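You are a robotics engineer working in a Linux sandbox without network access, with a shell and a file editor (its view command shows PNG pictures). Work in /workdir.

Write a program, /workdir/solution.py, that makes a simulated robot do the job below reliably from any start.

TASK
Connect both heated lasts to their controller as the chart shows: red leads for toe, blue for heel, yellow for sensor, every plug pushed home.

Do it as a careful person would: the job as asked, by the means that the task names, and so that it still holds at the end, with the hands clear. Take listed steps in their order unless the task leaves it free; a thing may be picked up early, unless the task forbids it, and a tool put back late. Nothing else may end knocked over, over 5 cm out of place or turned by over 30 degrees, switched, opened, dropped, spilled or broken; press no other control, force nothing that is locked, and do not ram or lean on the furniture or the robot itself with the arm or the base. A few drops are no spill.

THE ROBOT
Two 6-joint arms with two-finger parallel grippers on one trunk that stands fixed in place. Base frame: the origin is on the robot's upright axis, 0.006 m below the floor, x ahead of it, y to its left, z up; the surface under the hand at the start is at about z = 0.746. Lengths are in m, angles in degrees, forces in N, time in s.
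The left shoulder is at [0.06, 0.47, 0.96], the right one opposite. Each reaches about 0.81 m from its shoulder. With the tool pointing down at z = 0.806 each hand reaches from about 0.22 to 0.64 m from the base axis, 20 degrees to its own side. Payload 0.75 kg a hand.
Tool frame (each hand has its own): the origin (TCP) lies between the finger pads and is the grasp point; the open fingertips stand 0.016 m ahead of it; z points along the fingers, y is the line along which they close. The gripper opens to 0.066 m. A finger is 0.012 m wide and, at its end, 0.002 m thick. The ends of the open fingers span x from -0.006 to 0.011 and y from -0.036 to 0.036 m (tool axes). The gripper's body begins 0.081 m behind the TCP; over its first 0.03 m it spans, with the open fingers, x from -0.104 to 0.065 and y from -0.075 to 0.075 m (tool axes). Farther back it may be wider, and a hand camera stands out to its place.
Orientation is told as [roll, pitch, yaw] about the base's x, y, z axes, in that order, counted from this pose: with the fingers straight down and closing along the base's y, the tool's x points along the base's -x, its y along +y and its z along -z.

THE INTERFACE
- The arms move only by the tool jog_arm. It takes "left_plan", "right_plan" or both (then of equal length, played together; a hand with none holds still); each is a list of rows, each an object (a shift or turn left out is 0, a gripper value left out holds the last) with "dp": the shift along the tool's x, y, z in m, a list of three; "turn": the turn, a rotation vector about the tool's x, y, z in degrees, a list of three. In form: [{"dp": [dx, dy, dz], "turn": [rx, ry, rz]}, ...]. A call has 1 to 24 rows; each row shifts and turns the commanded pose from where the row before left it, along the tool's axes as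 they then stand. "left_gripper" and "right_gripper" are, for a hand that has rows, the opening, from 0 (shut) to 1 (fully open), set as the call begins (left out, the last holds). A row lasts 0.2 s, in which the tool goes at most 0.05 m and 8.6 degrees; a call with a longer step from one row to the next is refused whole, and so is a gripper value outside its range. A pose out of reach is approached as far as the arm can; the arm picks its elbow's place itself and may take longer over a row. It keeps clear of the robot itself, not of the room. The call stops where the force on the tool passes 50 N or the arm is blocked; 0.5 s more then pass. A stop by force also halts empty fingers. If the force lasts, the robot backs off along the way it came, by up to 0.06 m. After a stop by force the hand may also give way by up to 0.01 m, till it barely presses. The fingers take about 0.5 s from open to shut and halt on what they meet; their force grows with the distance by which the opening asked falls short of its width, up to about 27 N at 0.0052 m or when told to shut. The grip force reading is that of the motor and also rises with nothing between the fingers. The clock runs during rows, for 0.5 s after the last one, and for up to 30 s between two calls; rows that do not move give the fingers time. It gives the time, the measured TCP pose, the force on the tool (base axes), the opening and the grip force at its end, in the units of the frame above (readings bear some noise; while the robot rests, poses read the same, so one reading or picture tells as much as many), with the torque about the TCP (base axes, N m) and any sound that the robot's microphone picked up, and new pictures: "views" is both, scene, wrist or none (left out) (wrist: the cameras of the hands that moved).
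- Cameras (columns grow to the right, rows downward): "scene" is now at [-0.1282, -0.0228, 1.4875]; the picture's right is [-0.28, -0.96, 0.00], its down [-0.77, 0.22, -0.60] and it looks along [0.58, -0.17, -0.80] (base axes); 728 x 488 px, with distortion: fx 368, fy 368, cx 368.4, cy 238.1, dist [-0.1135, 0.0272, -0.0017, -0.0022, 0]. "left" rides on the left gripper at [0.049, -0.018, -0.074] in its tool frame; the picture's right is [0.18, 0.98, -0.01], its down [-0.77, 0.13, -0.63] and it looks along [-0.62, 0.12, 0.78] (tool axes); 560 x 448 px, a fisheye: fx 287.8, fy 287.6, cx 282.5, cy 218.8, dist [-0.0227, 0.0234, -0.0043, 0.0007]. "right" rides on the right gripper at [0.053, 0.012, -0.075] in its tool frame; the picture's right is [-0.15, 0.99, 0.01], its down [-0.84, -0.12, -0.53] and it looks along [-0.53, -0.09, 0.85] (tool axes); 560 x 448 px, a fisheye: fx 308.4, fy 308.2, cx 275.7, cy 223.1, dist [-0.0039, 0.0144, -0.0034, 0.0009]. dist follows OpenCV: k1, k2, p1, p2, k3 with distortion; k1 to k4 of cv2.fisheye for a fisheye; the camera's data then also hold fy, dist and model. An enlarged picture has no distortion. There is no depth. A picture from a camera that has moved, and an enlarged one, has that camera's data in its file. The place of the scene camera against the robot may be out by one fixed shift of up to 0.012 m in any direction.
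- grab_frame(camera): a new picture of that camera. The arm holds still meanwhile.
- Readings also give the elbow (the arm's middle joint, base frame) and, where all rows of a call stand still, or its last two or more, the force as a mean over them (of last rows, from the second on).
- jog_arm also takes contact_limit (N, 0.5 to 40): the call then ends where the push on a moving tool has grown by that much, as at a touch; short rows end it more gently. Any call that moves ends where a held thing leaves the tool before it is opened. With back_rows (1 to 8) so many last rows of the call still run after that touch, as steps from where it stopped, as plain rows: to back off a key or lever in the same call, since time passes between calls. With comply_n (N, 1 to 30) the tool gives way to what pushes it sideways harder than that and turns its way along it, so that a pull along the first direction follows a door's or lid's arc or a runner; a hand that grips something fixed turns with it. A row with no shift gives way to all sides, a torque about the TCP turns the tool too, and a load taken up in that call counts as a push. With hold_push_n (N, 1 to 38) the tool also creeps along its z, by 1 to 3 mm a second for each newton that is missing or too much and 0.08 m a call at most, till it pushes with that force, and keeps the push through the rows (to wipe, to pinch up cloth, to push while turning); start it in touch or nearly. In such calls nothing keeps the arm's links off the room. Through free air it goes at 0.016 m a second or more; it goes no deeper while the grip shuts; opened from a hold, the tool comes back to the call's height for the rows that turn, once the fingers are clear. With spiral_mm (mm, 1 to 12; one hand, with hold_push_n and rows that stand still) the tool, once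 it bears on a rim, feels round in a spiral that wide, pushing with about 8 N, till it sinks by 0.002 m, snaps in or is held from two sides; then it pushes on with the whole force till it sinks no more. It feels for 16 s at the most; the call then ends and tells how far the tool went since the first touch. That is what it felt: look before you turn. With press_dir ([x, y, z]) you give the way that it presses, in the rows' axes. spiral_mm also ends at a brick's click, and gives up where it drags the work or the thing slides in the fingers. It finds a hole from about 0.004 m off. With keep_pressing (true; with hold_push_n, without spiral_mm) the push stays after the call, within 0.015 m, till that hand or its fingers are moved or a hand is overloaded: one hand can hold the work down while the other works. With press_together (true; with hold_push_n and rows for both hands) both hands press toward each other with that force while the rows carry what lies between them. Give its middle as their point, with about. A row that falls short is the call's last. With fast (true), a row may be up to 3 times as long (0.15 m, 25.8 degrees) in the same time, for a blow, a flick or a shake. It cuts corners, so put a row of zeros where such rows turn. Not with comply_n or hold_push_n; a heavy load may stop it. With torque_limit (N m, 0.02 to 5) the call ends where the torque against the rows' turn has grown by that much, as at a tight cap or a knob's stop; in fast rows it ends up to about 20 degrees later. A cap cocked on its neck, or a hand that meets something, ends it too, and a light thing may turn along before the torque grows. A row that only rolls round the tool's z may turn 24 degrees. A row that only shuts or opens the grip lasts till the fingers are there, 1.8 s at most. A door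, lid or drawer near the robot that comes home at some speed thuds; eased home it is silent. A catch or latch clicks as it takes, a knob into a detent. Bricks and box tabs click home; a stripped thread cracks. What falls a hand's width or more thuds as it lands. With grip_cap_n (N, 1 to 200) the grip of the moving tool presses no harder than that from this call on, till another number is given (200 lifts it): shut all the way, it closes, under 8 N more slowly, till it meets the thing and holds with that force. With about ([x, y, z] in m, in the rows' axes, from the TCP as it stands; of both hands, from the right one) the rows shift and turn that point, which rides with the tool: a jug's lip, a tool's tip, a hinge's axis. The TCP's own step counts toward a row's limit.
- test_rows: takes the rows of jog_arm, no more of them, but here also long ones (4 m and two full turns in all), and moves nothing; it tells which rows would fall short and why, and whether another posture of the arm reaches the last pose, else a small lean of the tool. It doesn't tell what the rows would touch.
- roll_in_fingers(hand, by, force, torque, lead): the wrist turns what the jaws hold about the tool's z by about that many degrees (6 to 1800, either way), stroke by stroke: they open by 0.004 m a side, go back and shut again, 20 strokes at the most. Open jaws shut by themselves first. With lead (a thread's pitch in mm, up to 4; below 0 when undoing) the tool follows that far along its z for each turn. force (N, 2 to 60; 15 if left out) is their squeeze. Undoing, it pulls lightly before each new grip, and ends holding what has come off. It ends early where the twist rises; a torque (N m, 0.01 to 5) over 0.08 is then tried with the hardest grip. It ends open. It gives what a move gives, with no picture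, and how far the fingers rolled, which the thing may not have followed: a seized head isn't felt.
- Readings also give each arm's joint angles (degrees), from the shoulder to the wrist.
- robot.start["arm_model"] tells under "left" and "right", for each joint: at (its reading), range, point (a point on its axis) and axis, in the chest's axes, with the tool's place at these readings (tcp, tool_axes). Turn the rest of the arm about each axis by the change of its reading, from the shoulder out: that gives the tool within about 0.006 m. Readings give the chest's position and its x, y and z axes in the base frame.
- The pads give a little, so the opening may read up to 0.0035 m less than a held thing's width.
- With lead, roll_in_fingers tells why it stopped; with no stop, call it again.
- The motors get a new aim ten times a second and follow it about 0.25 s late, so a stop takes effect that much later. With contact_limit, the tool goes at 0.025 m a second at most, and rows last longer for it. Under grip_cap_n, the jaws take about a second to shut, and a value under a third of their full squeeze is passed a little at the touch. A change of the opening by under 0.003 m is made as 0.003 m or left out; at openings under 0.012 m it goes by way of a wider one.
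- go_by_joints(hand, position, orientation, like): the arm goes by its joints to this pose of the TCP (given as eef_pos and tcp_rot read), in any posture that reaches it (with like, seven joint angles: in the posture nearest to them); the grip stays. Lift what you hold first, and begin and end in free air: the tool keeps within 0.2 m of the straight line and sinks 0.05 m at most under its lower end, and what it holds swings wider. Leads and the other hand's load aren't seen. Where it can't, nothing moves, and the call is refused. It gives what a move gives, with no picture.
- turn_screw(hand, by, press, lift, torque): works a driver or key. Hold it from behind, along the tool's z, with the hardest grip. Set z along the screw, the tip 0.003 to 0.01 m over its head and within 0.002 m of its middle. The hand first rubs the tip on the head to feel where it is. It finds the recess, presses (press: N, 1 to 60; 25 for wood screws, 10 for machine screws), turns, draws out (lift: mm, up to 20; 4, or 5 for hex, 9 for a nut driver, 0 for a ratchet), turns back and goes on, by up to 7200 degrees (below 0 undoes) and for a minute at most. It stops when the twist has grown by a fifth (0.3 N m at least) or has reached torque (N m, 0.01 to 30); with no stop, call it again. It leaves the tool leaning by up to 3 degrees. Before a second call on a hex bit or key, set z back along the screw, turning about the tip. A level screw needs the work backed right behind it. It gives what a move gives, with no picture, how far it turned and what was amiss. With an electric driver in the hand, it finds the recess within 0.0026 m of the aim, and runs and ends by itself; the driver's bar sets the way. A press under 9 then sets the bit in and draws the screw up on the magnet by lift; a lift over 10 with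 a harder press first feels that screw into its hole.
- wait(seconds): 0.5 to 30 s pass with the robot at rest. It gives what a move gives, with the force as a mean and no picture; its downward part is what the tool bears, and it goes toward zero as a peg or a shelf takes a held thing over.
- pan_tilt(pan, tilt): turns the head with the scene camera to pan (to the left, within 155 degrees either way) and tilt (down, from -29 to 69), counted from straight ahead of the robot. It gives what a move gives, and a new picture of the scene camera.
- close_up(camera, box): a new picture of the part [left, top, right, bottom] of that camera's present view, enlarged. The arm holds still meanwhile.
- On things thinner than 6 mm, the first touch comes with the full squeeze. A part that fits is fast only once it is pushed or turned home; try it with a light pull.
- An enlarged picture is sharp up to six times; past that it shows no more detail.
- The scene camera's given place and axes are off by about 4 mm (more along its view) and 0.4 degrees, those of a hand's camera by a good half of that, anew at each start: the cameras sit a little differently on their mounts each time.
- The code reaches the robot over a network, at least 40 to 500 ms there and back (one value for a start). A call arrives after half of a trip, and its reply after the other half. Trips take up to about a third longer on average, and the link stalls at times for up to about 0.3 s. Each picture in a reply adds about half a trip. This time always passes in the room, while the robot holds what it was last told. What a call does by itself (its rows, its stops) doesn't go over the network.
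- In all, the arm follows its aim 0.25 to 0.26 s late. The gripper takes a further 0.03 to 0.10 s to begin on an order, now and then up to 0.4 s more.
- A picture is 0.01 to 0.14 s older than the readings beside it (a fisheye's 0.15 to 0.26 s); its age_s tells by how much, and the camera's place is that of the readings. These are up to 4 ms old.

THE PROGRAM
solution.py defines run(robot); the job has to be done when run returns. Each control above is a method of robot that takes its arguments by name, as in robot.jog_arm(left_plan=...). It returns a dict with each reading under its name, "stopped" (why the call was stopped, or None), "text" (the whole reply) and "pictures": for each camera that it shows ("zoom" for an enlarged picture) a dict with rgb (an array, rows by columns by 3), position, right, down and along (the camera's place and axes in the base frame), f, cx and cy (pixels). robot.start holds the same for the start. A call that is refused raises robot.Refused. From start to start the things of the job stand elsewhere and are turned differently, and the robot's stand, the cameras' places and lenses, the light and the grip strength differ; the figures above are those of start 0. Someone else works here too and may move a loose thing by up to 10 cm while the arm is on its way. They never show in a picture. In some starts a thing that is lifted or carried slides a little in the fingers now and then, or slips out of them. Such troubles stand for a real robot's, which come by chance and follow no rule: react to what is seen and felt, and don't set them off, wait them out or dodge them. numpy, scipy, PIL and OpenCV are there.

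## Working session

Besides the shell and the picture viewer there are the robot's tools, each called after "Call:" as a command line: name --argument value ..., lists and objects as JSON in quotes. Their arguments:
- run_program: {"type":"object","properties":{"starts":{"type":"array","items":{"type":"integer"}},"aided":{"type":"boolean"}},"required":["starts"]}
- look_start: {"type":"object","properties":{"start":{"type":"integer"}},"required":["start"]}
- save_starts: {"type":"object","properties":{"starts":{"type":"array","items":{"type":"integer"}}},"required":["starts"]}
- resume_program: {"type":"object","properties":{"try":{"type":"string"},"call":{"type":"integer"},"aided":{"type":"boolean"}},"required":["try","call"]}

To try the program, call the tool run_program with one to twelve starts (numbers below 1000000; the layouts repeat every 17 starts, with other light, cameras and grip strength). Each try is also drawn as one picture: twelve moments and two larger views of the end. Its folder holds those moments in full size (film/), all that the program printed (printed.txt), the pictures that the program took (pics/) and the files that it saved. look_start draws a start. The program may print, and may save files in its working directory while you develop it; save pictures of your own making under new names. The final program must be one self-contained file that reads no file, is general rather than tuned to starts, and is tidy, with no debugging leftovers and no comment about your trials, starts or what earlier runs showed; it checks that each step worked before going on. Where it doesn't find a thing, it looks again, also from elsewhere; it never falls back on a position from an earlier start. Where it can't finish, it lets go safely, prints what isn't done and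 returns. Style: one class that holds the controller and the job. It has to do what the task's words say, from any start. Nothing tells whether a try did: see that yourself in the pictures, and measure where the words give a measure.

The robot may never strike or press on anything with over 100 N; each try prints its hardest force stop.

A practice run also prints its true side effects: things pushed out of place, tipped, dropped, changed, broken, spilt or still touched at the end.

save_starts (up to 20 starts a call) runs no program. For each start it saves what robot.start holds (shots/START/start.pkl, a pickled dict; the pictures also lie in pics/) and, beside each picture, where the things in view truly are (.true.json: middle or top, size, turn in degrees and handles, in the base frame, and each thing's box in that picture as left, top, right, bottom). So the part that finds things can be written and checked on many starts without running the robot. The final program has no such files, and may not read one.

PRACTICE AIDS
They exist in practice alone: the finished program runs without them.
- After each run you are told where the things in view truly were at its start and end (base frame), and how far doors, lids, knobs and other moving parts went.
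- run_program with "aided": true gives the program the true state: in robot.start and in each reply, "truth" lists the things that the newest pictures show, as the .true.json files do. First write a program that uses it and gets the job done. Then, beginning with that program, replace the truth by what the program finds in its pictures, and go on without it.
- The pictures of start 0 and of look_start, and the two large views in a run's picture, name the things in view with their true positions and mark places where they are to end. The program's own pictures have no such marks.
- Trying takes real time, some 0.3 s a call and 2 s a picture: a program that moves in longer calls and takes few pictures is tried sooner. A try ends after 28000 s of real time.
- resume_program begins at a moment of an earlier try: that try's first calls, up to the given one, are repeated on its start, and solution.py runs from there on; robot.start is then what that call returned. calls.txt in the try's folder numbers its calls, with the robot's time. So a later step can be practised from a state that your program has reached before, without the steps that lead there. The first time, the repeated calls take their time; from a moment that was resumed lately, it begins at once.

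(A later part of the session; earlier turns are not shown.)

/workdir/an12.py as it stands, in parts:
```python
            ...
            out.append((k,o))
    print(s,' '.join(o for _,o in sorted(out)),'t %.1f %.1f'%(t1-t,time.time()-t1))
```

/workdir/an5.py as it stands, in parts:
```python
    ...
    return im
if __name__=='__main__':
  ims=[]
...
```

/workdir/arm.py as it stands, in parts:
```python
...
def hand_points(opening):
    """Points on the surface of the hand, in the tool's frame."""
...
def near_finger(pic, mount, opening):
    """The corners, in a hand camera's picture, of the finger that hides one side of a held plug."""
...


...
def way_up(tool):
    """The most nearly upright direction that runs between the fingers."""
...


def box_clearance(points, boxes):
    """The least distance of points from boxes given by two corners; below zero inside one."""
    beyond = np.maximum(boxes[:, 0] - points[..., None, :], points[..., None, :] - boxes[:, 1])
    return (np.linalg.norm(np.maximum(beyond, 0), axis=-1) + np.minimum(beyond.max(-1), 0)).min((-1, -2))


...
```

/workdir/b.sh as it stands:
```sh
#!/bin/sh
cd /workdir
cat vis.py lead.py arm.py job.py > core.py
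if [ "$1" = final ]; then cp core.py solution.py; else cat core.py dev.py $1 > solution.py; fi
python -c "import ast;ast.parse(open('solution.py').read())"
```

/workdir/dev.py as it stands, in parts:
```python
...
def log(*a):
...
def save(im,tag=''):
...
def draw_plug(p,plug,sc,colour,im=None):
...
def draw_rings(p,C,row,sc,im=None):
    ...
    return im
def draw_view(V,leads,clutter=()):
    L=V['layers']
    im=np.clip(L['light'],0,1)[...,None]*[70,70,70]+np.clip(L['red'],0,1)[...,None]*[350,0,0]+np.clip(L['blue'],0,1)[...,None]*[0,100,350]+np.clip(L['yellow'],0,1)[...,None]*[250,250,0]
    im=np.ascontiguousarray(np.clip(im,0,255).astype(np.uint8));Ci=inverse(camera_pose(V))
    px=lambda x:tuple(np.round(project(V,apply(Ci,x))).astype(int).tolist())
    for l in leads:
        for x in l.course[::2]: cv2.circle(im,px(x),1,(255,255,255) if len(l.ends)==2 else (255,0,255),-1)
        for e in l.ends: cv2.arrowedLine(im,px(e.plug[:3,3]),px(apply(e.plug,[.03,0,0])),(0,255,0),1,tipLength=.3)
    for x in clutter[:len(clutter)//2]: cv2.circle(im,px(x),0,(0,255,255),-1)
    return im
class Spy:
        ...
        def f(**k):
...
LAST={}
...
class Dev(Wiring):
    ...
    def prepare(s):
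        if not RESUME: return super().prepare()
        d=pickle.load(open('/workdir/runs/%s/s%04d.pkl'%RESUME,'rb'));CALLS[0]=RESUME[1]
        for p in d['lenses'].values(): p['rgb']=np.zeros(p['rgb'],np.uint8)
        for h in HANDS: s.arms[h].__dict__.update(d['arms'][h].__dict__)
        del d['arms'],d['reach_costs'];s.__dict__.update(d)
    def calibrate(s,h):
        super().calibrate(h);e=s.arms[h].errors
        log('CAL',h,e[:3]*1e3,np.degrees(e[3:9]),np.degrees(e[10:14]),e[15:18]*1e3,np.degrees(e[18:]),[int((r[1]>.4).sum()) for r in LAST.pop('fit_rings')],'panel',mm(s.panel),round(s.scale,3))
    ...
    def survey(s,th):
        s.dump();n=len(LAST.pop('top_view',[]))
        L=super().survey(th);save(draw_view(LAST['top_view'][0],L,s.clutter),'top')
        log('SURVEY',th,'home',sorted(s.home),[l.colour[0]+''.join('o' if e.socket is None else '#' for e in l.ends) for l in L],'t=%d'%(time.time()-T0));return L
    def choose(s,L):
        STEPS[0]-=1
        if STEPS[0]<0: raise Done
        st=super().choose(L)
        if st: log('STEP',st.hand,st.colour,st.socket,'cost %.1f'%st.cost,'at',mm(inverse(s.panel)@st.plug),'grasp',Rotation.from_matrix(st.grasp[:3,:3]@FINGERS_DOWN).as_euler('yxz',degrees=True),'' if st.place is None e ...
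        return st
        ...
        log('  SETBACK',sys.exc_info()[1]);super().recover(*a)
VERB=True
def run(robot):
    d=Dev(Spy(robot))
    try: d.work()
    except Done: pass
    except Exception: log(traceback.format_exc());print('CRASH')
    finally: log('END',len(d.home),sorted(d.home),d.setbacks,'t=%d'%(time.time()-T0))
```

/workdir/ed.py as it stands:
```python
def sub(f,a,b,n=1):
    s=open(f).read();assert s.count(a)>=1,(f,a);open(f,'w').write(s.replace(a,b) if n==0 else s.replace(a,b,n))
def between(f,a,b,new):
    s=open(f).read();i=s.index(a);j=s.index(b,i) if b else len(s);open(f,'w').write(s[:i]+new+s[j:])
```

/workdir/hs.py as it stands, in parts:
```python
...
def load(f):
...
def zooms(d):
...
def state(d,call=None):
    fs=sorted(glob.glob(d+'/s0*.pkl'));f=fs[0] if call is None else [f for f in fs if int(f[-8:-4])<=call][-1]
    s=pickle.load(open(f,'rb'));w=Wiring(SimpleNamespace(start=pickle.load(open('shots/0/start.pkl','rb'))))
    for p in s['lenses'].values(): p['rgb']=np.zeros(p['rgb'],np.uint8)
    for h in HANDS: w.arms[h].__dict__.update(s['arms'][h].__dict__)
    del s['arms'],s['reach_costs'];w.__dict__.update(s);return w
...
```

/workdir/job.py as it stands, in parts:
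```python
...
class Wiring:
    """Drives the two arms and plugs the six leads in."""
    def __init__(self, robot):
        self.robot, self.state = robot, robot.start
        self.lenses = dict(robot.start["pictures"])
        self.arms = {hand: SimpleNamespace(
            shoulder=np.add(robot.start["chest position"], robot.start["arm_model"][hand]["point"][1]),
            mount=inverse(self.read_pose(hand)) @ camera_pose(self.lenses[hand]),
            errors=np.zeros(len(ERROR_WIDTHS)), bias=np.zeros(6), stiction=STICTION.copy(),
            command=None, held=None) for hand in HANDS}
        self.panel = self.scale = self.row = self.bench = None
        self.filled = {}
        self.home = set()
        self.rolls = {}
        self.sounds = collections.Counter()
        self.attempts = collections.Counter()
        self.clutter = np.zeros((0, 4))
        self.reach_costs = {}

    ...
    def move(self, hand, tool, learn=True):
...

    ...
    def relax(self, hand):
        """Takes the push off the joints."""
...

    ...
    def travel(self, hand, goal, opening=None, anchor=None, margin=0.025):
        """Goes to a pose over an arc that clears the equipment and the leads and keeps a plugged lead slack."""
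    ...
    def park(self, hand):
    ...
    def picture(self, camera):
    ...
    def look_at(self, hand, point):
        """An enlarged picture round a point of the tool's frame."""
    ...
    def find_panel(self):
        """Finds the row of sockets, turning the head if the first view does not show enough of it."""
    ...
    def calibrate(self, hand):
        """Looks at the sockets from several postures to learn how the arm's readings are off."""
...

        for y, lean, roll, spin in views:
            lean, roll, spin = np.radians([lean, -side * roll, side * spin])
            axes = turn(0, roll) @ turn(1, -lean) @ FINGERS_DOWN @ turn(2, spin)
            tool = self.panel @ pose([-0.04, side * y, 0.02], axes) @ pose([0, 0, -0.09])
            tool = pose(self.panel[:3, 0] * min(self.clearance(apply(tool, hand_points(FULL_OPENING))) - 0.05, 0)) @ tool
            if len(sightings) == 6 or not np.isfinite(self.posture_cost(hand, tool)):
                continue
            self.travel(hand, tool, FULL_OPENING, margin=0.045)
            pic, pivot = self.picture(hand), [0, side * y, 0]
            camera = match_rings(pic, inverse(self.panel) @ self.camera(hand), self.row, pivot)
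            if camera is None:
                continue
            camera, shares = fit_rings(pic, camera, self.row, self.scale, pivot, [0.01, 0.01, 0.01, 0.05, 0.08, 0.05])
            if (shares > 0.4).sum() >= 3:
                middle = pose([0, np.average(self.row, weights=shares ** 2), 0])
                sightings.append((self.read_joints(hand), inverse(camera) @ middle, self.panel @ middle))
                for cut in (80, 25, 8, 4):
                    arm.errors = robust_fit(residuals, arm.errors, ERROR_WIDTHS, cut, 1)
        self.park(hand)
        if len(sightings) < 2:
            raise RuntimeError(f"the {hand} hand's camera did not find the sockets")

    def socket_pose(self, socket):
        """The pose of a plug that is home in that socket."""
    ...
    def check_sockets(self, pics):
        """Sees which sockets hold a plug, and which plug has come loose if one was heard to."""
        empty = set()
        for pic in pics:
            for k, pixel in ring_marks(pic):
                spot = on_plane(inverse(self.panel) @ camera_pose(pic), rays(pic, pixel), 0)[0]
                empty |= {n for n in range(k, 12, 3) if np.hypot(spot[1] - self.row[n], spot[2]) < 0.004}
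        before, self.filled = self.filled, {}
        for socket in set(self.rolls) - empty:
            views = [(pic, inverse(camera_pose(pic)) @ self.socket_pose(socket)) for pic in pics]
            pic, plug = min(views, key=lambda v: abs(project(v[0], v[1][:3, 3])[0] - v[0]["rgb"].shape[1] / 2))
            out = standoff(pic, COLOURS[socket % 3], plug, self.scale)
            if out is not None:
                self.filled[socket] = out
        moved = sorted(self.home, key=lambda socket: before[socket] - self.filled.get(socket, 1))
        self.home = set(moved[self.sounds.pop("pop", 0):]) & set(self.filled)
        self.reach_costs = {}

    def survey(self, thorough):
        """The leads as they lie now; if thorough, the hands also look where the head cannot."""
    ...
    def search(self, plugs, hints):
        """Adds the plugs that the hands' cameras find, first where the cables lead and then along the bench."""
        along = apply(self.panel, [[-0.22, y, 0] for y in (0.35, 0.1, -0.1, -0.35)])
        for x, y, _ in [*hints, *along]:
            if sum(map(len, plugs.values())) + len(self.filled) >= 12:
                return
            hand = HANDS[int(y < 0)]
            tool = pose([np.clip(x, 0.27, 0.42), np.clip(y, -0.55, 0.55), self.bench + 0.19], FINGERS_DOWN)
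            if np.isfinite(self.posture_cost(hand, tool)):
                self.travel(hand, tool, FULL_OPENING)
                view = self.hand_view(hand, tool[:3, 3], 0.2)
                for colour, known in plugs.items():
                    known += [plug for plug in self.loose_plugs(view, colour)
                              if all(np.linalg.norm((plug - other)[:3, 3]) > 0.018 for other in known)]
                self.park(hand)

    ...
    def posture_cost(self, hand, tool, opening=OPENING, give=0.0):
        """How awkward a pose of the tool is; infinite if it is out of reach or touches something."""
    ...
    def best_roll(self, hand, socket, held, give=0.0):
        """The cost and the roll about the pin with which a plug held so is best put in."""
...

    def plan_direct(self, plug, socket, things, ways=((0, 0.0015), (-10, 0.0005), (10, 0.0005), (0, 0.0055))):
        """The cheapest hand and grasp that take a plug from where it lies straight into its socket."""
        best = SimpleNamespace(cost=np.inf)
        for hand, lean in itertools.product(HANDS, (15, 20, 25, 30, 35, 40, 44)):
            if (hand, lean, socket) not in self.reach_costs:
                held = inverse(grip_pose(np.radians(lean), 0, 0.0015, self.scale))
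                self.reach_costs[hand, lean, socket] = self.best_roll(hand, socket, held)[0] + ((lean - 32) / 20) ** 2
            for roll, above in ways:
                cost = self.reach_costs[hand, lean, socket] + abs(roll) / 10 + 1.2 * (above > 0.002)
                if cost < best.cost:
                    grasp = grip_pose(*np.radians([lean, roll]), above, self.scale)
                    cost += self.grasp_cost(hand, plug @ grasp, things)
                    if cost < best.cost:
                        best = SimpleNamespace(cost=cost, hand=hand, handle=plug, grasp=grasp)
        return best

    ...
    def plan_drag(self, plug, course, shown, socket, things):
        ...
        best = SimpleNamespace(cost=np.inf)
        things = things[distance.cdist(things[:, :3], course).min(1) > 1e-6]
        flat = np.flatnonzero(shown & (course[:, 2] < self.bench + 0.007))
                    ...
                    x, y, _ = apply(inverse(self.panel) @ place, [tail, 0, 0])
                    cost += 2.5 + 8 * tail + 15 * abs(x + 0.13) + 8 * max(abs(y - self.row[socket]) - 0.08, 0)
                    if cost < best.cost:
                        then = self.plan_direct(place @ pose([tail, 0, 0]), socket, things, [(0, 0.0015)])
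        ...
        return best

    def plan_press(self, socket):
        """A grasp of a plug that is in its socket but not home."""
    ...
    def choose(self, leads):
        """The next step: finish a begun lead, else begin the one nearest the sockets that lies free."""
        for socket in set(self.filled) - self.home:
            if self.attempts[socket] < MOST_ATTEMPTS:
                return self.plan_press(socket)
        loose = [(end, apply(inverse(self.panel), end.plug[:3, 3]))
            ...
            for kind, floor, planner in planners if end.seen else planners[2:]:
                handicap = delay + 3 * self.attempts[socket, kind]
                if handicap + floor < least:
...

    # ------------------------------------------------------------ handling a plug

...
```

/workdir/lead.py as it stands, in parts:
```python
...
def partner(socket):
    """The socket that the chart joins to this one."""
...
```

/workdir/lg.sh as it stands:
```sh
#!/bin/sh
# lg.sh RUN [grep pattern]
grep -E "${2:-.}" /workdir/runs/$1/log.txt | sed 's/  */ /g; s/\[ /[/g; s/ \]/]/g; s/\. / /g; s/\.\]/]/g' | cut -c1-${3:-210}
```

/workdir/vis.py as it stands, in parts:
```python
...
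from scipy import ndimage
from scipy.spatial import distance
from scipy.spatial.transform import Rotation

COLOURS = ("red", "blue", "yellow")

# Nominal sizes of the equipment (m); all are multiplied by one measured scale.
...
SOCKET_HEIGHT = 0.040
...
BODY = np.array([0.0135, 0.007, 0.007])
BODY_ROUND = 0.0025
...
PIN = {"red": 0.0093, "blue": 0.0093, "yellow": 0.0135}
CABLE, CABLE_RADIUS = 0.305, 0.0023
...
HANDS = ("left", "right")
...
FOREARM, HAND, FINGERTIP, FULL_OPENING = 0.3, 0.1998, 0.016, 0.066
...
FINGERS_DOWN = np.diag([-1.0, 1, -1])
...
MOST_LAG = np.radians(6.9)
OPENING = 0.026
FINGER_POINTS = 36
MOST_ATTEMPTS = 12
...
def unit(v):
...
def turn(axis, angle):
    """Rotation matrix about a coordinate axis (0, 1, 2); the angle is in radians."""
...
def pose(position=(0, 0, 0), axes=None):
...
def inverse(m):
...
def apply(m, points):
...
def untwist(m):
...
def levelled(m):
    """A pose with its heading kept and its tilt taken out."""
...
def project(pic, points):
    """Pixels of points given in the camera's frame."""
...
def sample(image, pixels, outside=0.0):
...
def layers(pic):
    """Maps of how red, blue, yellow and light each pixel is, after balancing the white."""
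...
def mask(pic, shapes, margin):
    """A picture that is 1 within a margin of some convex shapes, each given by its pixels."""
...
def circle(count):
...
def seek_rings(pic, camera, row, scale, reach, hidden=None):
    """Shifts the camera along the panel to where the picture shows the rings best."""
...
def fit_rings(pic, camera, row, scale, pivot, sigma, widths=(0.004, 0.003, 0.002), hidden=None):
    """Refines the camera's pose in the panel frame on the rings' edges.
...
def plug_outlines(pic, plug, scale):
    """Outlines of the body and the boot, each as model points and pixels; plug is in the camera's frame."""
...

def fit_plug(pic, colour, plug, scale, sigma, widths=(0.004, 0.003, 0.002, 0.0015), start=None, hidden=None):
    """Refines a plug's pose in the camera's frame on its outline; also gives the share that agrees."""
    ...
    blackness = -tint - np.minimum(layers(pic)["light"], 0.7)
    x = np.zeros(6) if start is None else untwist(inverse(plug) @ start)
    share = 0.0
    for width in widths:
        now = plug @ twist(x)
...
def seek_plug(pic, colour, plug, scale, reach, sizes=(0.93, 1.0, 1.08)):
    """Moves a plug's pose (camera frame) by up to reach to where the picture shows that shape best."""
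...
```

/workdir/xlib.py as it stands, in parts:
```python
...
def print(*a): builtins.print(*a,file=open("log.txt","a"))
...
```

```bash
cd /workdir && python - <<'E'
from ed import *
J='job.py'
sub('vis.py','from scipy.spatial import distance\n','from scipy.spatial.distance import cdist\n')
sub(J,'distance.cdist','cdist')
sub(J,'''        self.clutter = np.zeros((0, 4))
''','''        self.tried = []
        self.clutter = np.zeros((0, 4))
''')
sub(J,'''        moved = sorted(self.home''','''        self.rolls = {socket: self.rolls[socket] for socket in self.filled}
        moved = sorted(self.home''')
sub(J,'''    def plan_direct(''','''    def repeats(self, kind, handle):
        """The cost of trying a kind of step at a place where it has been tried before."""
        return 3 * sum(step.kind == kind and np.linalg.norm((step.handle - handle)[:3, 3]) < 0.015 for step in self.tried)

    def plan_direct(''')
sub(J,'''                    cost += 2.5 + 8 * tail + 15 * abs(x + 0.13) + 8 * max(abs(y - self.row[socket]) - 0.08, 0)
''','''                    cost += (2.5 + self.repeats("drag", handle) + 8 * tail + 15 * abs(x + 0.13)
                             + 8 * max(abs(y - self.row[socket]) - 0.08, 0))
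''')
sub(J,'handicap = delay + 3 * self.attempts[socket, kind]','handicap = delay + self.repeats(kind, end.plug)')
sub(J,'''            if self.attempts[socket] < MOST_ATTEMPTS:
                return self.plan_press(socket)''','''            if self.repeats("press", self.socket_pose(socket)) < 9:
                return self.plan_press(socket)''')
between(J,'    # ------------------------------------------------------------ handling',None,'''    # ------------------------------------------------------------ handling the leads

    def sight_plug(self, step, plug, reach):
        """Measures a plug anew with the hand's camera."""
        camera, colour = self.camera(step.hand), COLOURS[step.socket % 3]
        pic = self.look_at(step.hand, apply(inverse(self.tool(step.hand)), plug[:3, 3]))
        best, most = None, 0.4
        for yaw, roll in np.radians([(0, 0), (-18, 0), (18, 0), (0, -30), (0, 30)]):
            guess = inverse(camera) @ plug @ pose(axes=turn(2, yaw) @ turn(0, roll))
            guess = seek_plug(pic, colour, guess, self.scale, reach)
            found, share = fit_plug(pic, colour, guess, self.scale, [0.006, 0.006, 0.006, 0.25, 0.1, 0.12])
            if share > most:
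                best, most = camera @ found, share
            if most > 0.75:
                break
        if best is None:
            raise RuntimeError("the plug is not where it was")
        return best

    def sight_held(self, step):
        """Measures how the plug sits in the fingers; gives the picture and what plug and finger hide in it."""
        hand, colour = step.hand, COLOURS[step.socket % 3]
        arm, mount, opening = self.arms[hand], self.mount(hand), self.state[f"{hand}_opening"]
        if opening < 0.008:
            raise RuntimeError("the plug is not in the fingers")
        pic = self.look_at(hand, arm.held[:3, 3])
        finger = near_finger(pic, mount, opening + PAD_GIVE)
        hidden = mask(pic, [finger], 8)
        best, most = None, 0.4
        for pitch, reach in ((0, 0), (0, 0.012), (-0.25, 0.012), (0.25, 0.012), (-0.5, 0.012), (0.5, 0.012)):
            guess = inverse(mount) @ arm.held @ pose(axes=turn(1, pitch))
            if reach:
                guess = seek_plug(pic, colour, guess, self.scale, reach)
            guess = inverse(mount) @ squared(mount @ guess)[0] @ pose(axes=turn(0, arm.cant))
            found, share = fit_plug(pic, colour, guess, self.scale, [0.005, 0.0007, 0.005, 0.05, 0.1, 0.012], hidden)
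            if share > most:
                best, most = mount @ found, share + 0.02
            if most > 0.8:
                break
        if best is None:
            raise RuntimeError("the plug is not seen in the fingers")
        arm.cant = squared(best)[1]
        arm.held = best @ pose(axes=turn(0, -arm.cant))
        outlines = [pixels for _, pixels in plug_outlines(pic, inverse(mount) @ best, self.scale)]
        return pic, mask(pic, [finger, *outlines], 5)

    def sight_socket(self, step, mouth, near):
        """Measures the held plug and the socket's mouth in one picture."""
        pic, hidden = self.sight_held(step)
        middle = [0, self.row[step.socket], 0]
        camera = pose(middle) @ inverse(mouth) @ self.camera(step.hand)
        if not near:
            camera = seek_rings(pic, camera, self.row, self.scale, 0.008, hidden)
        sigma = [0.00005 if near else 0.0005, 0.003, 0.003, 0.001, 0.001, 0.001]
        camera, shares = fit_rings(pic, camera, self.row, self.scale, middle, sigma, hidden=hidden)
        return self.camera(step.hand) @ inverse(camera) @ pose(middle) if shares[step.socket] > 0.2 else mouth

    def close_on(self, hand, plug):
        """Shuts the fingers and checks by their opening that they hold the plug and nothing else."""
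        arm = self.arms[hand]
        arm.held, cant = squared(inverse(self.tool(hand)) @ plug)
        self.grip(hand, 0)
        extra = self.state[f"{hand}_opening"] + PAD_GIVE - 2 * BODY[1] * self.scale
        on_edges = 2 * (BODY[1] - BODY_ROUND) * (abs(np.cos(cant)) + abs(np.sin(cant)) - 1)
        arm.cant = cant if extra > max(on_edges / 2, 0.0007) else 0
        if not -0.002 < extra < on_edges + 0.0018:
            raise RuntimeError("the fingers did not close on the plug's sides")

    def take_plug(self, step):
        """Homes in on a lying plug, takes it by its sides and lifts it."""
        hand, plug = step.hand, step.handle

        def over(height):
            dip = np.clip(-np.arcsin(plug[2, 0]), 0, 0.4)
            tool = levelled(plug) @ pose(axes=turn(1, dip * (dip > 0.08))) @ step.grasp
            return pose(height * way_up(tool)) @ tool

        def aside():
            return abs(apply(inverse(self.tool(hand)), over(0)[:3, 3])[1])

        self.travel(hand, over(0.04), OPENING)
        plug = self.sight_plug(step, plug, 0.018)
        if not np.isfinite(self.posture_cost(hand, over(0.002), give=0.004)):
            raise RuntimeError("the plug lies out of reach")
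        self.move(hand, over(0.015))
        plug = self.sight_plug(step, plug, 0.008)
        if aside() > 0.003:
            self.move(hand, over(0.013))
        self.move(hand, over(0), learn=False)
        if aside() > 0.0025 or np.linalg.norm((over(0) - self.tool(hand))[:3, 3]) > 0.0035:
            self.move(hand, over(0), learn=False)
        self.close_on(hand, plug)
        self.move(hand, pose(-0.008 * plug[:3, 0]) @ over(0.04), learn=False)
        self.sight_held(step)

    def take_cable(self, step):
        """Pinches a lying cable and lifts it."""
        hand, handle, lift = step.hand, step.handle, pose([0, 0, 0.035])
        self.travel(hand, lift @ handle @ step.grasp, OPENING)
        pic = self.look_at(hand, apply(inverse(self.tool(hand)), handle[:3, 3]))
        across = np.arange(-0.012, 0.0121, 0.0005)
        points = apply(inverse(self.camera(hand)) @ handle, [[0, y, CABLE_RADIUS - BODY[2]] for y in across])
        tint = ndimage.gaussian_filter1d(sample(layers(pic)[COLOURS[step.socket % 3]], project(pic, points)), 3)
        if tint.max() < 0.22:
            raise RuntimeError("the cable is not where it was")
        tool = handle @ pose([0, across[np.argmax(tint - 5 * np.abs(across))], 0]) @ step.grasp
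        self.move(hand, tool, learn=False)
        self.arms[hand].held = inverse(step.grasp)
        self.grip(hand, 0)
        if not 0.001 < self.state[f"{hand}_opening"] < 3 * CABLE_RADIUS:
            raise RuntimeError("the fingers did not close on the cable")
        self.move(hand, lift @ tool, learn=False)

    def anchor(self, socket):
        """Where the cable for this socket is held by its other plug, if that is in."""
        return apply(self.socket_pose(partner(socket)), [-0.03, 0, 0]) if partner(socket) in self.filled else None

    def put_down(self, step, place):
        """Lays what the hand holds on the bench and lets go."""
        tool = place @ inverse(self.arms[step.hand].held)
        tool = pose([0, 0, max(self.bench + 0.002 - apply(tool, hand_points(OPENING))[:, 2].min(), 0.001)]) @ tool
        self.travel(step.hand, pose([0, 0, 0.035]) @ tool, anchor=self.anchor(step.socket))
        self.move(step.hand, tool, learn=False)
        self.let_go(step.hand)

    def let_go(self, hand):
        """Opens the fingers a little and draws them back and up."""
        self.grip(hand, OPENING)
        self.arms[hand].held = None
        tool = self.tool(hand)
        self.follow(hand, [pose(length * way_out(tool)) @ tool for length in (0.02, 0.04, 0.06)], 0.4, learn=False)

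    def plug_in(self, step):
        """Brings the held plug's pin to its socket by sight and pushes it in."""
        hand, socket, arm = step.hand, step.socket, self.arms[step.hand]
        cost, roll = self.best_roll(hand, socket, arm.held, give=0.003)
        if not np.isfinite(cost):
            raise RuntimeError("the plug sits badly in the fingers")
        tip = pose([(BODY[0] + PIN[COLOURS[socket % 3]]) * self.scale, 0, 0])
        mouth = self.panel @ pose([0, self.row[socket], 0])

        def before(gap):
            return mouth @ pose([-gap, 0, 0], turn(0, roll)) @ inverse(arm.held @ tip)

        def offset():
            return (inverse(mouth) @ self.tool(hand) @ arm.held @ tip)[:3, 3]

        self.travel(hand, before(0.03), anchor=self.anchor(socket))
        for _ in range(6):
            mouth = self.sight_socket(step, mouth, near=False)
            for gap in (0.02, 0.013):
                self.move(hand, before(gap))
            mouth = self.sight_socket(step, mouth, near=True)
            for gap in (0.008, 0.003):
                self.move(hand, before(gap))
            if np.linalg.norm(offset()[1:]) < 0.002:
                self.move(hand, before(-0.004), learn=False)
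                if self.push_home(step, before(0)[:3, :3], lambda: offset()[0] < 0.0012) or offset()[0] > 0.0045:
                    self.filled[socket], self.rolls[socket] = 0.0, roll
                    self.let_go(hand)
                    return
            self.move(hand, pose(-0.015 * mouth[:3, 0]) @ self.tool(hand), learn=False)
            self.move(hand, before(0.03), learn=False)
        raise RuntimeError("the pin did not go in")

    def press_in(self, step):
        """Grips a plug that is only partly in its socket anew and pushes it home."""
        hand, plug = step.hand, step.handle

        def behind(length):
            tool = pose(plug[:3, 3], step.handle[:3, :3]) @ step.grasp
            return pose(length * way_out(tool)) @ tool

        self.travel(hand, behind(0.05), OPENING)
        self.move(hand, behind(0.025))
        plug = self.sight_plug(step, plug, 0.006)
        for length in (0.012, 0):
            self.move(hand, behind(length))
        try:
            self.close_on(hand, plug)
            self.push_home(step, behind(0)[:3, :3], lambda: False)
        finally:
            self.filled[step.socket] = 0.0
            self.let_go(hand)

    def push_home(self, step, axes, missed):
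        """Pushes harder step by step, at last with a wiggle, until the plug is heard to snap in."""
        self.sounds["snap"] = 0
        ramp = [(force, 0, 0) for force in (6, 11, 15, 19, 23)]
        wiggle = [(25, 0, 2), (25, 0, -2), (28, 2, 0), (28, -2, 0), (32, 0, 0)]
        with contextlib.suppress(RuntimeError):
            for force, pitch, yaw in ramp + wiggle:
                rocked = turn(1, np.radians(pitch)) @ turn(2, np.radians(yaw)) @ axes
                self.push(step.hand, force * self.panel[:3, 0], self.arms[step.hand].held[:3, 3], rocked)
                if self.sounds["snap"] or missed():
                    break
        self.relax(step.hand)
        if self.sounds["snap"]:
            self.home.add(step.socket)
        return step.socket in self.home

    # ------------------------------------------------------------ the whole job

    def recover(self, step):
        """After a setback, lays down what the hand still holds."""
        hand, arm = step.hand, self.arms[step.hand]
        if arm.held is None or self.state[f"{hand}_opening"] < 0.001:
            return
        plug = self.tool(hand) @ arm.held
        x, y, z = apply(inverse(self.panel), plug[:3, 3])
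        if plug[2, 3] > self.bench + 0.02:
            if x > -0.045:
                self.move(hand, pose(-0.03 * self.panel[:3, 0]) @ self.tool(hand), learn=False)
            shift = [min(-0.1 - x, 0), 0, (BODY[2] - SOCKET_HEIGHT) * self.scale - z]
            self.put_down(step, pose(self.panel[:3, :3] @ shift) @ levelled(plug))

    def withdraw(self, hand):
        """Lets go and parks the hand; if it is stopped on the way, it first rises a little."""
        for attempt in range(4):
            with contextlib.suppress(RuntimeError, self.robot.Refused):
                if self.arms[hand].held is not None or attempt:
                    self.let_go(hand)
                return self.park(hand)
        raise RuntimeError(f"the {hand} hand could not be drawn clear")

    def carry_out(self, step):
        self.attempts[step.socket] += 1
        self.tried.append(step)
        try:
            if step.kind == "press":
                self.press_in(step)
            elif step.kind == "direct":
                self.take_plug(step)
                self.plug_in(step)
            else:
                (self.take_plug if step.kind == "shift" else self.take_cable)(step)
                self.put_down(step, step.place)
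        except (RuntimeError, self.robot.Refused):
            with contextlib.suppress(RuntimeError, self.robot.Refused):
                self.recover(step)
        self.withdraw(step.hand)

    def prepare(self):
        for hand in HANDS:
            self.park(hand)
        self.find_panel()
        for hand in HANDS:
            self.calibrate(hand)

    def connect(self):
        """Looks, takes one step and looks again, until every plug is home or no step is left."""
        thorough = False
        while True:
            leads = self.survey(thorough)
            step = self.choose(leads)
            if len(self.home) == 12 or (step is None and thorough):
                return
            thorough = step is None
            if step is not None:
                self.carry_out(step)

    def work(self):
        try:
            self.prepare()
            self.connect()
        except (RuntimeError, self.robot.Refused) as trouble:
            print(f"Stopped: {trouble}.")
        for socket in sorted(set(range(12)) - self.home):
            fault = "is not pushed home" if socket in self.filled else "is not in"
            print(f"Not done: the {COLOURS[socket % 3]} plug for the {GROUPS[socket // 3]} {fault}.")
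        if len(self.home) == 12:
            print("All twelve plugs are home.")


def run(robot):
    Wiring(robot).work()
''')
sub(J,'command=None, held=None)','command=None, held=None, cant=0.0)')
sub(J,'''            self.travel(hand, tool, FULL_OPENING, margin=0.045)
''','''            with contextlib.suppress(RuntimeError):
                self.travel(hand, tool, FULL_OPENING, margin=0.045)
''')
sub(J,'''        self.park(hand)
        if len(sightings)''','''        self.withdraw(hand)
        if len(sightings)''')
sub(J,'''                self.travel(hand, tool, FULL_OPENING)
''','''                with contextlib.suppress(RuntimeError):
                    self.travel(hand, tool, FULL_OPENING)
''')
sub(J,'''other in known)]
                self.park(hand)''','''other in known)]
                self.withdraw(hand)''')
sub('vis.py','COLOURS = ("red", "blue", "yellow")\n','''# The sockets are numbered from left to right: four groups, each with toe, heel and sensor.
COLOURS = ("red", "blue", "yellow")
GROUPS = ("left last", "controller's left side", "controller's right side", "right last")
''')
sub('vis.py','OPENING = 0.026\n','OPENING, PAD_GIVE = 0.026, 0.0006\n')
sub('vis.py','sigma, widths=(0.004, 0.003, 0.002, 0.0015), start=None, hidden=None):','sigma, hidden=None):')
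sub('vis.py','''    x = np.zeros(6) if start is None else untwist(inverse(plug) @ start)
    share = 0.0
    for width in widths:''','''    x, share = np.zeros(6), 0.0
    for width in (0.004, 0.003, 0.002, 0.0015):''')
sub('arm.py','def box_clearance(','''def way_out(tool):
    """The direction, back and up, in which the open fingers leave a plug."""
    return unit(0.8 * way_up(tool) - tool[:3, 2])


def squared(plug):
    """A plug's pose (tool frame) once flat pads have closed on it, and the angle by which it is rolled from that."""
    axis, across = unit(plug[:3, 0] * [1, 0, 1]), np.array([0, np.sign(plug[1, 1]), 0])
    up = np.cross(axis, across)
    return pose(plug[:3, 3] * [1, 0, 1], np.c_[axis, across, up]), np.arctan2(plug[:3, 1] @ up, plug[:3, 1] @ across)


def box_clearance(''')
D='dev.py'
between(D,"        if st: log('STEP'","VERB=True",'''        if st: log('STEP',st.hand,COLOURS[st.socket%3],st.socket,'cost %.1f'%st.cost,'at',mm(inverse(s.panel)@st.handle),'grasp',Rotation.from_matrix(st.grasp[:3,:3]@FINGERS_DOWN).as_euler('yxz',degrees=True),'z%.0f'%(st.grasp[2,3]*1e3),'' if st.kind=='direct' else 'SHIFT-'+st.kind+' '+(mm(inverse(s.panel)@st.place) if st.kind!='press' else ''))
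        return st
    def follow(s,h,poses,*a,**k):
        super().follow(h,poses,*a,**k)
        if VERB: log('   mv',(s.tool(h)-poses[-1])[:3,3]*1e3,np.round(s.state[h+'_force']))
    def sight_plug(s,st,plug,*a):
        h=st.hand;c=COLOURS[st.socket%3]
        try: r=super().sight_plug(st,plug,*a)
        except RuntimeError: save(draw_plug(s.robot.pic,inverse(s.camera(h))@plug,s.scale,c),'noplug');log('  noplug',shares());raise
        save(draw_plug(s.robot.pic,inverse(s.camera(h))@r,s.scale,c),'plug');log('  plug',shares(),mm(inverse(plug)@r));return r
    def sight_held(s,st):
        h=st.hand;c=COLOURS[st.socket%3];b=s.arms[h].held
        try: r=super().sight_held(st)
        except RuntimeError: save(draw_plug(s.robot.pic,inverse(s.mount(h))@b,s.scale,c),'noheld');log('  noheld',shares());raise
        if LAST.pop('new',0): save(draw_plug(r[0],inverse(s.mount(h))@s.arms[h].held@pose(axes=turn(0,s.arms[h].cant)),s.scale,c),'held')
        log('  held',shares(),mm(inverse(b)@s.arms[h].held),'c%.0f'%np.degrees(s.arms[h].cant),s.state[h+'_opening'],s.state[h+'_grasp_force']);return r
    def grip(s,h,o):
        super().grip(h,o)
        if o==0: LAST['new']=1;log('  grip',s.state[h+'_opening'])
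    def sight_socket(s,st,mouth,near):
        r=super().sight_socket(st,mouth,near);h=st.hand;p=s.robot.pic
        save(draw_rings(p,inverse(r)@s.camera(h),[0],s.scale,draw_plug(p,inverse(s.mount(h))@s.arms[h].held,s.scale,COLOURS[st.socket%3])),'ring')
        LAST['off']=lambda:(inverse(r)@s.tool(h)@s.arms[h].held@pose([(BODY[0]+PIN[COLOURS[st.socket%3]])*s.scale,0,0]))[:3,3]
        log('  ring %.2f'%LAST['fit_rings'][-1][1][st.socket],(inverse(mouth)@r)[:3,3]*1e3,'plug',mm(inverse(r)@s.tool(h)@s.arms[h].held));return r
    def push_home(s,st,*a):
        h=st.hand
        if st.kind=='press': LAST['off']=lambda:(inverse(s.socket_pose(st.socket))@s.tool(h)@s.arms[h].held)[:3,3]
        LAST['tr']=[];o=LAST['off']()
        r=super().push_home(st,*a);log('  PUSH',r,o*1e3,' '.join(LAST['tr']),'end',LAST['off']()*1e3);return r
    def push(s,h,f,*a):
        try: super().push(h,f,*a)
        finally: LAST['tr'].append('%d:%s'%(round(np.linalg.norm(f)),LAST['off']()*1e3))
    def recover(s,*a):
        log('  SETBACK',sys.exc_info()[1]);super().recover(*a)
''')
sub(D,"'o' if e.socket is None else '#'","'?o'[e.seen] if e.socket is None else '#'")
sub(D,"if len(l.ends)==2 else","if l.ends[1].seen else")
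sub(D,"cv2.circle(im,px(x),0,(0,255,255),-1)","cv2.circle(im,px(x[:3]),0,(0,255,255),-1)")
sub(D,"log('END',len(d.home),sorted(d.home),d.setbacks,","log('END',len(d.home),'missing',sorted(set(range(12))-d.home),'steps',len(d.tried),")
sub(D,"'home',sorted(s.home),","'home',sorted(s.home),sorted(set(s.filled)-s.home) or '',")
E
./b.sh; cat > an15.py <<'E'
# offline planner replay on recorded surveys
from hs import *
import time
np.set_printoptions(precision=0,suppress=True,linewidth=200)
def mm(T): d=untwist(T);return '%d,%d,%d'%(d[0]*1e3,d[1]*1e3,np.degrees(d[5]))
def replay(d,call):
    w=state(d,call);Z=zooms(d);pics=[load(Z[call+k]) for k in (1,2,3)]
    if not w.rolls: w.rolls={n:0 for n in w.home};w.filled={n:0 for n in w.home}
    w.bench_pictures=lambda:pics
    t=time.time();L=w.survey(False);t1=time.time();st=w.choose(L)
    print(d[-7:],call,len(w.home),[l.colour[0]+''.join('?o'[e.seen] if e.socket is None else '#' for e in l.ends) for l in L],end=' ')
    if st: print(st.kind,st.hand,st.socket,'%.1f'%st.cost,mm(inverse(w.panel)@st.handle),Rotation.from_matrix(st.grasp[:3,:3]@FINGERS_DOWN).as_euler('yxz',degrees=True),'z%.0f'%(st.grasp[2,3]*1e3),mm(inverse(w.panel)@st.place) if hasattr(st,'place') else '',end=' ')
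    print('t %.1f %.1f'%(t1-t,time.time()-t1));return w,L,st
if __name__=='__main__':
    d='runs/'+sys.argv[1]
    for c in map(int,sys.argv[2:] or [f[-8:-4] for f in sorted(glob.glob(d+'/s0*.pkl'))]): replay(d,c)
E
python an15.py 016_start5; python an15.py 016_start3 437
```

```text
_start5 35 0 ['roo', 'roo', 'boo', 'boo', 'yoo', 'yoo'] direct right 8 0.2 -114,-30,84 [-30.   0.  -0.] z11  t 0.8 0.8
_start5 60 1 ['roo', 'roo', 'boo', 'boo', 'y#o', 'yoo'] direct right 11 4.4 -37,-357,-51 [-40.   0.  -0.] z11  t 0.8 0.4
_start5 87 2 ['roo', 'roo', 'boo', 'boo', 'y##', 'yoo'] direct left 1 1.5 -233,414,158 [-40. -10.  -0.] z12  t 0.8 0.2
_start5 115 3 ['ro#', 'roo', 'boo', 'boo', 'y##', 'yoo'] direct left 1 1.5 -233,414,158 [-40. -10.  -0.] z12  t 0.8 0.2
_start5 143 4 ['r##', 'roo', 'boo', 'boo', 'y##', 'yoo'] direct left 1 2.5 -252,431,129 [-40. -10.  -0.] z12  t 0.8 0.5
_start5 170 5 ['r##', 'roo', 'boo', 'bo#', 'y##', 'yoo'] direct right 10 1.0 -139,-299,-57 [-40.   0.  -0.] z11  t 0.8 0.0
_start5 196 6 ['r##', 'roo', 'b##', 'boo', 'y##', 'yoo'] direct left 1 2.5 -252,431,129 [-40. -10.  -0.] z12  t 0.8 0.5
_start5 228 7 ['r##', 'roo', 'b##', 'bo#', 'y##', 'yo?'] direct right 9 2.9 -52,-383,-78 [-40.  10.   0.] z12  t 0.8 0.2
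_start5 246 7 ['r##', 'roo', 'b##', 'bo#', 'y##', 'yoo'] direct right 9 2.9 -52,-383,-78 [-40.  10.   0.] z12  t 0.8 0.5
_start5 276 8 ['r##', 'roo', 'b##', 'b##', 'y##', 'yoo'] direct right 9 2.9 -52,-383,-78 [-40.  10.   0.] z12  t 0.8 0.5
_start5 283 8 ['r##', 'roo', 'b##', 'b##', 'y##', 'yoo'] direct right 9 2.9 -52,-383,-78 [-40.  10.   0.] z12  t 0.9 0.5
_start5 300 8 ['r##', 'roo', 'b##', 'b##', 'y##', 'yoo'] direct right 9 2.9 -52,-383,-78 [-40.  10.   0.] z12  t 0.9 0.8
_start5 328 9 ['r##', 'roo', 'b##', 'b##', 'y##', 'y#o'] drag left 2 5.7 -96,184,66 [-15.   0.  -0.] z9 -200,104,45 t 0.9 0.6
_start5 336 9 ['r##', 'roo', 'b##', 'b##', 'y##', 'yo#'] drag left 2 6.5 -90,197,58 [ 15.   0. 180.] z9 -200,157,36 t 0.9 0.6
_start5 406 8 ['r##', 'roo', 'b##', 'bo#', 'y##', 'yo#'] direct right 9 2.9 -52,-383,-78 [-40.  10.   0.] z12  t 0.9 0.3
_start5 433 9 ['r##', 'roo', 'b##', 'b##', 'y##', 'yo#'] drag left 2 4.1 -95,242,23 [-30.   0.  -0.] z9 -200,162,26 t 0.9 0.5
_start5 443 9 ['r##', 'roo', 'b##', 'b##', 'y##', 'y#o'] drag left 2 4.5 -93,243,20 [-30.   0.  -0.] z9 -159,163,33 t 0.9 0.5
_start5 457 9 ['r##', 'roo', 'b##', 'b##', 'y##', 'yo#'] drag left 2 4.3 -97,241,25 [-30.   0.  -0.] z9 -200,161,27 t 0.9 0.5
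_start5 474 9 ['r##', 'roo', 'b##', 'b##', 'y##', 'yo#'] drag left 2 4.4 -97,241,24 [-30.   0.  -0.] z9 -200,161,27 t 0.9 0.5
_start5 502 10 ['r##', 'ro#', 'b##', 'b##', 'y##', 'y#o'] direct right 9 3.0 -121,-277,-71 [-40.   0.  -0.] z11  t 0.9 0.6
_start5 532 11 ['r##', 'r##', 'b##', 'b##', 'y##', 'y#o'] drag left 2 4.1 -93,242,20 [-30.   0.  -0.] z9 -159,162,33 t 0.8 0.5
_start5 583 12 ['r##', 'r##', 'b##', 'b##', 'y##', 'y##'] t 0.8 0.0
_start3 437 11 ['r##', 'r##', 'b##', 'bo#', 'y##', 'y##'] drag left 1 4.5 -158,200,51 [-15.   0. 180.] z9 -200,120,47 t 0.8 0.7
```

```bash
cd /workdir && python - <<'E'
from ed import *
sub('dev.py',"del d['arms'],d['reach_costs'];s.__dict__.update(d)\n","del d['arms'],d['reach_costs'];s.__dict__.update(d)\n        if not s.rolls: s.rolls={n:0 for n in s.home};s.filled={n:0 for n in s.home}\n")
E
echo "RESUME=('016_start5',328);STEPS=[3]" > res.py; ./b.sh res.py
```

```text
(no output)
```

Call:
resume_program --try "016_start5" --call 328 --aided true

```text
start 5: the program ran to its end; ended at 818 s after 68 calls; force stops 0; side effects: none; picture: runs/019_start5/film.png
truly, at the start (base frame, m): red lead middle [0.439, 0.082, 0.74]; red plug middle [0.467, 0.252, 0.742], turned -166.0 degrees; red plug middle [0.442, -0.09, 0.742], turned -2.0 degrees; blue lead middle [0.401, 0.211, 0.74]; blue plug middle [0.263, 0.297, 0.742], turned -64.0 degrees; blue plug middle [0.482, 0.063, 0.742], turned -73.0 degrees; yellow lead middle [0.505, 0.082, 0.738]; yellow plug middle [0.493, 0.257, 0.742], turned -16.0 degrees; yellow plug middle [0.524, -0.084, 0.742], turned -136.0 degrees; red lead middle [0.538, -0.295, 0.738]; red plug middle [0.525, -0.121, 0.742], turned -33.0 degrees; red plug middle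 [0.571, -0.466, 0.742], turned 128.0 degrees; blue lead middle [0.408, -0.224, 0.738]; blue plug middle [0.341, -0.064, 0.742], turned -16.0 degrees; blue plug middle [0.5, -0.369, 0.742], turned -64.0 degrees; yellow lead middle [0.498, -0.293, 0.739]
truly, at the end (base frame, m): red lead middle [0.444, 0.112, 0.78]; red plug middle [0.495, 0.225, 0.778], turned 128.0 degrees; red plug middle [0.527, 0.033, 0.777], turned -109.0 degrees; blue lead middle [0.458, 0.088, 0.77]; blue plug middle [0.503, 0.18, 0.777], turned -73.0 degrees; blue plug middle [0.535, -0.012, 0.777], turned 99.0 degrees; yellow lead middle [0.449, 0.026, 0.765]; yellow plug middle [0.512, 0.137, 0.777], turned -143.0 degrees; yellow plug middle [0.544, -0.056, 0.777], turned -99.0 degrees; red lead middle [0.536, -0.295, 0.738]; red plug middle [0.525, -0.121, 0.742], turned -76.0 degrees; red plug middle [0.571, -0.465, 0.743], turned 105.0 degrees; blue lead middle [0.492, -0.254, 0.764]; blue plug middle [0.557, -0.147, 0.777], turned -55.0 degrees; blue plug middle [0.588, -0.34, 0.777], turned -81.0 degrees; yellow lead middle [0.501, -0.302, 0.762]
```

```bash
cd /workdir; ./lg.sh 019_start5 . 170 | head -60
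```

```text
 331 SURVEY False home [0, 1, 3, 4, 5, 7, 8, 10, 11] ['r##', 'roo', 'b##', 'b##', 'y##', 'yo#'] t=661
 331 STEP left yellow 2 cost 5.4 at [-97.8 183 -32.5] [0 0 64.6] grasp [0 0 -0] z8 SHIFT-drag [-200 103 -32.5] [0 0 46.1]
 332 mv [-2.5 -0.4 -0.2] [-8 10 3]
 334 mv [-0 -0.8 -0.2] [-9 8 5]
 335 grip 0.0036
 336 mv [-2.5 1 -2.2] [5 -6 -5]
 337 !! jog_arm stopped in row 13 (left hand): the arm was blocked; the commanded pose is now the measured one ['stopped in row 13 (left hand): the arm was blocked; the c
 337 SETBACK stopped in row 13 (left hand): the arm was blocked; the commanded pose is now the measured one
 338 mv [2.4 -0.8 4.3] [1 0 3]
 339 mv [2.5 -0.4 4.3] [1 5 4]
 341 mv [3.2 -2.3 1.8] [4 0 -8]
 342 mv [-4.2 -1.6 -0.4] [7 -1 4]
 346 SURVEY False home [0, 1, 3, 4, 5, 7, 8, 10, 11] ['r##', 'roo', 'b##', 'b##', 'y##', 'yo#'] t=728
 346 STEP right yellow 2 cost 5.9 at [-123.8 123.9 -32.5] [0 0 107.2] grasp [-30 0 -0] z9 SHIFT-drag [-160 43.9 -32.5] [0 0 68.7]
 348 mv [0.3 0.7 -3] [-9 -9 3]
 350 mv [-2 1 -0.9] [-12 -11 4]
 351 grip 0.0026
 352 mv [-0.8 1.9 -2.5] [8 8 -6]
 353 mv [-0.5 1.3 -1.2] [-0 1 3]
 354 mv [2 2.7 0.5] [-2 -1 5]
 356 mv [0.3 3.4 1.6] [6 5 -7]
 357 mv [-2.4 2.8 -3.6] [-6 1 -5]
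 361 SURVEY False home [0, 1, 3, 4, 5, 7, 8, 10, 11] ['r##', 'roo', 'b##', 'b##', 'y##', 'y#o'] t=772
 361 STEP left yellow 2 cost 2.1 at [-126.6 215.4 -32.5] [0 0 74.6] grasp [-35 0 -0] z15 
 362 mv [-3.2 0.4 -3.7] [-10 14 2]
 363 plug [0.7, 0.69, 0.28, 0.56, 0.53] [0.5 -6.1 -1.4] [-1.6 0.6 -4.8]
 364 mv [-2.4 2.4 -4.8] [-4 6 3]
 365 plug [0.69, 0.25, 0.26, 0.61, 0.47] [-0.5 0 -0.6] [0.7 -0.3 0]
 366 mv [-0.2 0.4 0.5] [-9 12 4]
 367 grip 0.0129
 368 mv [-0.3 -0.7 -1.1] [7 -10 -5]
 369 held [0.59, 0.61, 0.61, 0.37, 0.49, 0.37] [1.5 -0.5 -0] [-0 -0.4 0.1] c-1 0.0129 33.1
 370 mv [-0.7 -2.2 1.6] [1 -3 4]
 371 held [0.77, 0.77, 0.74, 0.42, 0.7, 0.09] [-1 -0.1 0.6] [-0 -0.2 0.4] c-1 0.0129 33.2
 371 ring 0.20 [0.1 0.9 0.2] plug [-58.7 -3.2 2] [0.1 -0.3 -0.2]
 372 mv [-1 -1 0.2] [-6 7 2]
 373 mv [0.4 -0.8 0.8] [-7 8 3]
 374 held [0.66, 0.69, 0.67, 0.16, 0.31, 0.19] [0 0.1 -0.1] [0 0 0.1] c-1 0.0129 33.1
 374 ring 0.16 [0 0 0] plug [-39.2 -0.9 0.8] [-0.2 -0.2 -0.2]
 375 mv [-1 -0.8 0.4] [-7 7 3]
 376 mv [0.4 -0.9 1.9] [-7 8 3]
 377 mv [0 -1.1 1.2] [8 -9 -6]
 378 mv [-0.1 -0.7 0.5] [5 -6 -7]
 379 held [0.64, 0.64, 0.52, 0.26, 0.52, 0.24] [0.2 -0 -0] [-0 -0.7 -0.4] c-1 0.0129 32.5
 379 ring 0.23 [-0.1 0.2 -0.4] plug [-56.5 -0.9 0.9] [-0 -0.6 -0.6]
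 380 mv [0.7 0.4 -0.1] [-8 8 2]
 381 mv [0.3 -0.7 -0.8] [-6 6 3]
 382 held [0.67, 0.69, 0.7, 0.21, 0.63, 0.16] [0 0 -0.1] [0 0.3 0] c-1 0.0129 33.5
 382 ring 0.17 [0 0 0] plug [-39.5 -0.7 -0.9] [-0.1 0.6 0.2]
 383 mv [-0.3 0 0.3] [-8 6 4]
 384 mv [0.8 0.5 1.2] [-8 7 3]
 385 mv [-2.7 -1.3 0.3] [-13 10 8]
 388 !! jog_arm None ['heard: snap']
 389 PUSH True [1 -0.7 0.2] 6:[1.3 -0.6 0.3] 11:[9.7 -0.1 1.1] 15:[13.7 0.1 1.6] end [13.4 -0.7 1.2]
 391 mv [0.6 -0.5 -0] [8 -9 -6]
 392 mv [-1.1 1.2 2.1] [1 -2 -4]
 396 SURVEY False home [0, 1, 2, 3, 4, 5, 7, 8, 10, 11] ['r##', 'roo', 'b##', 'b##', 'y##', 'y##'] t=896
 396 END 10 missing [6, 9] steps 3 t=896
```

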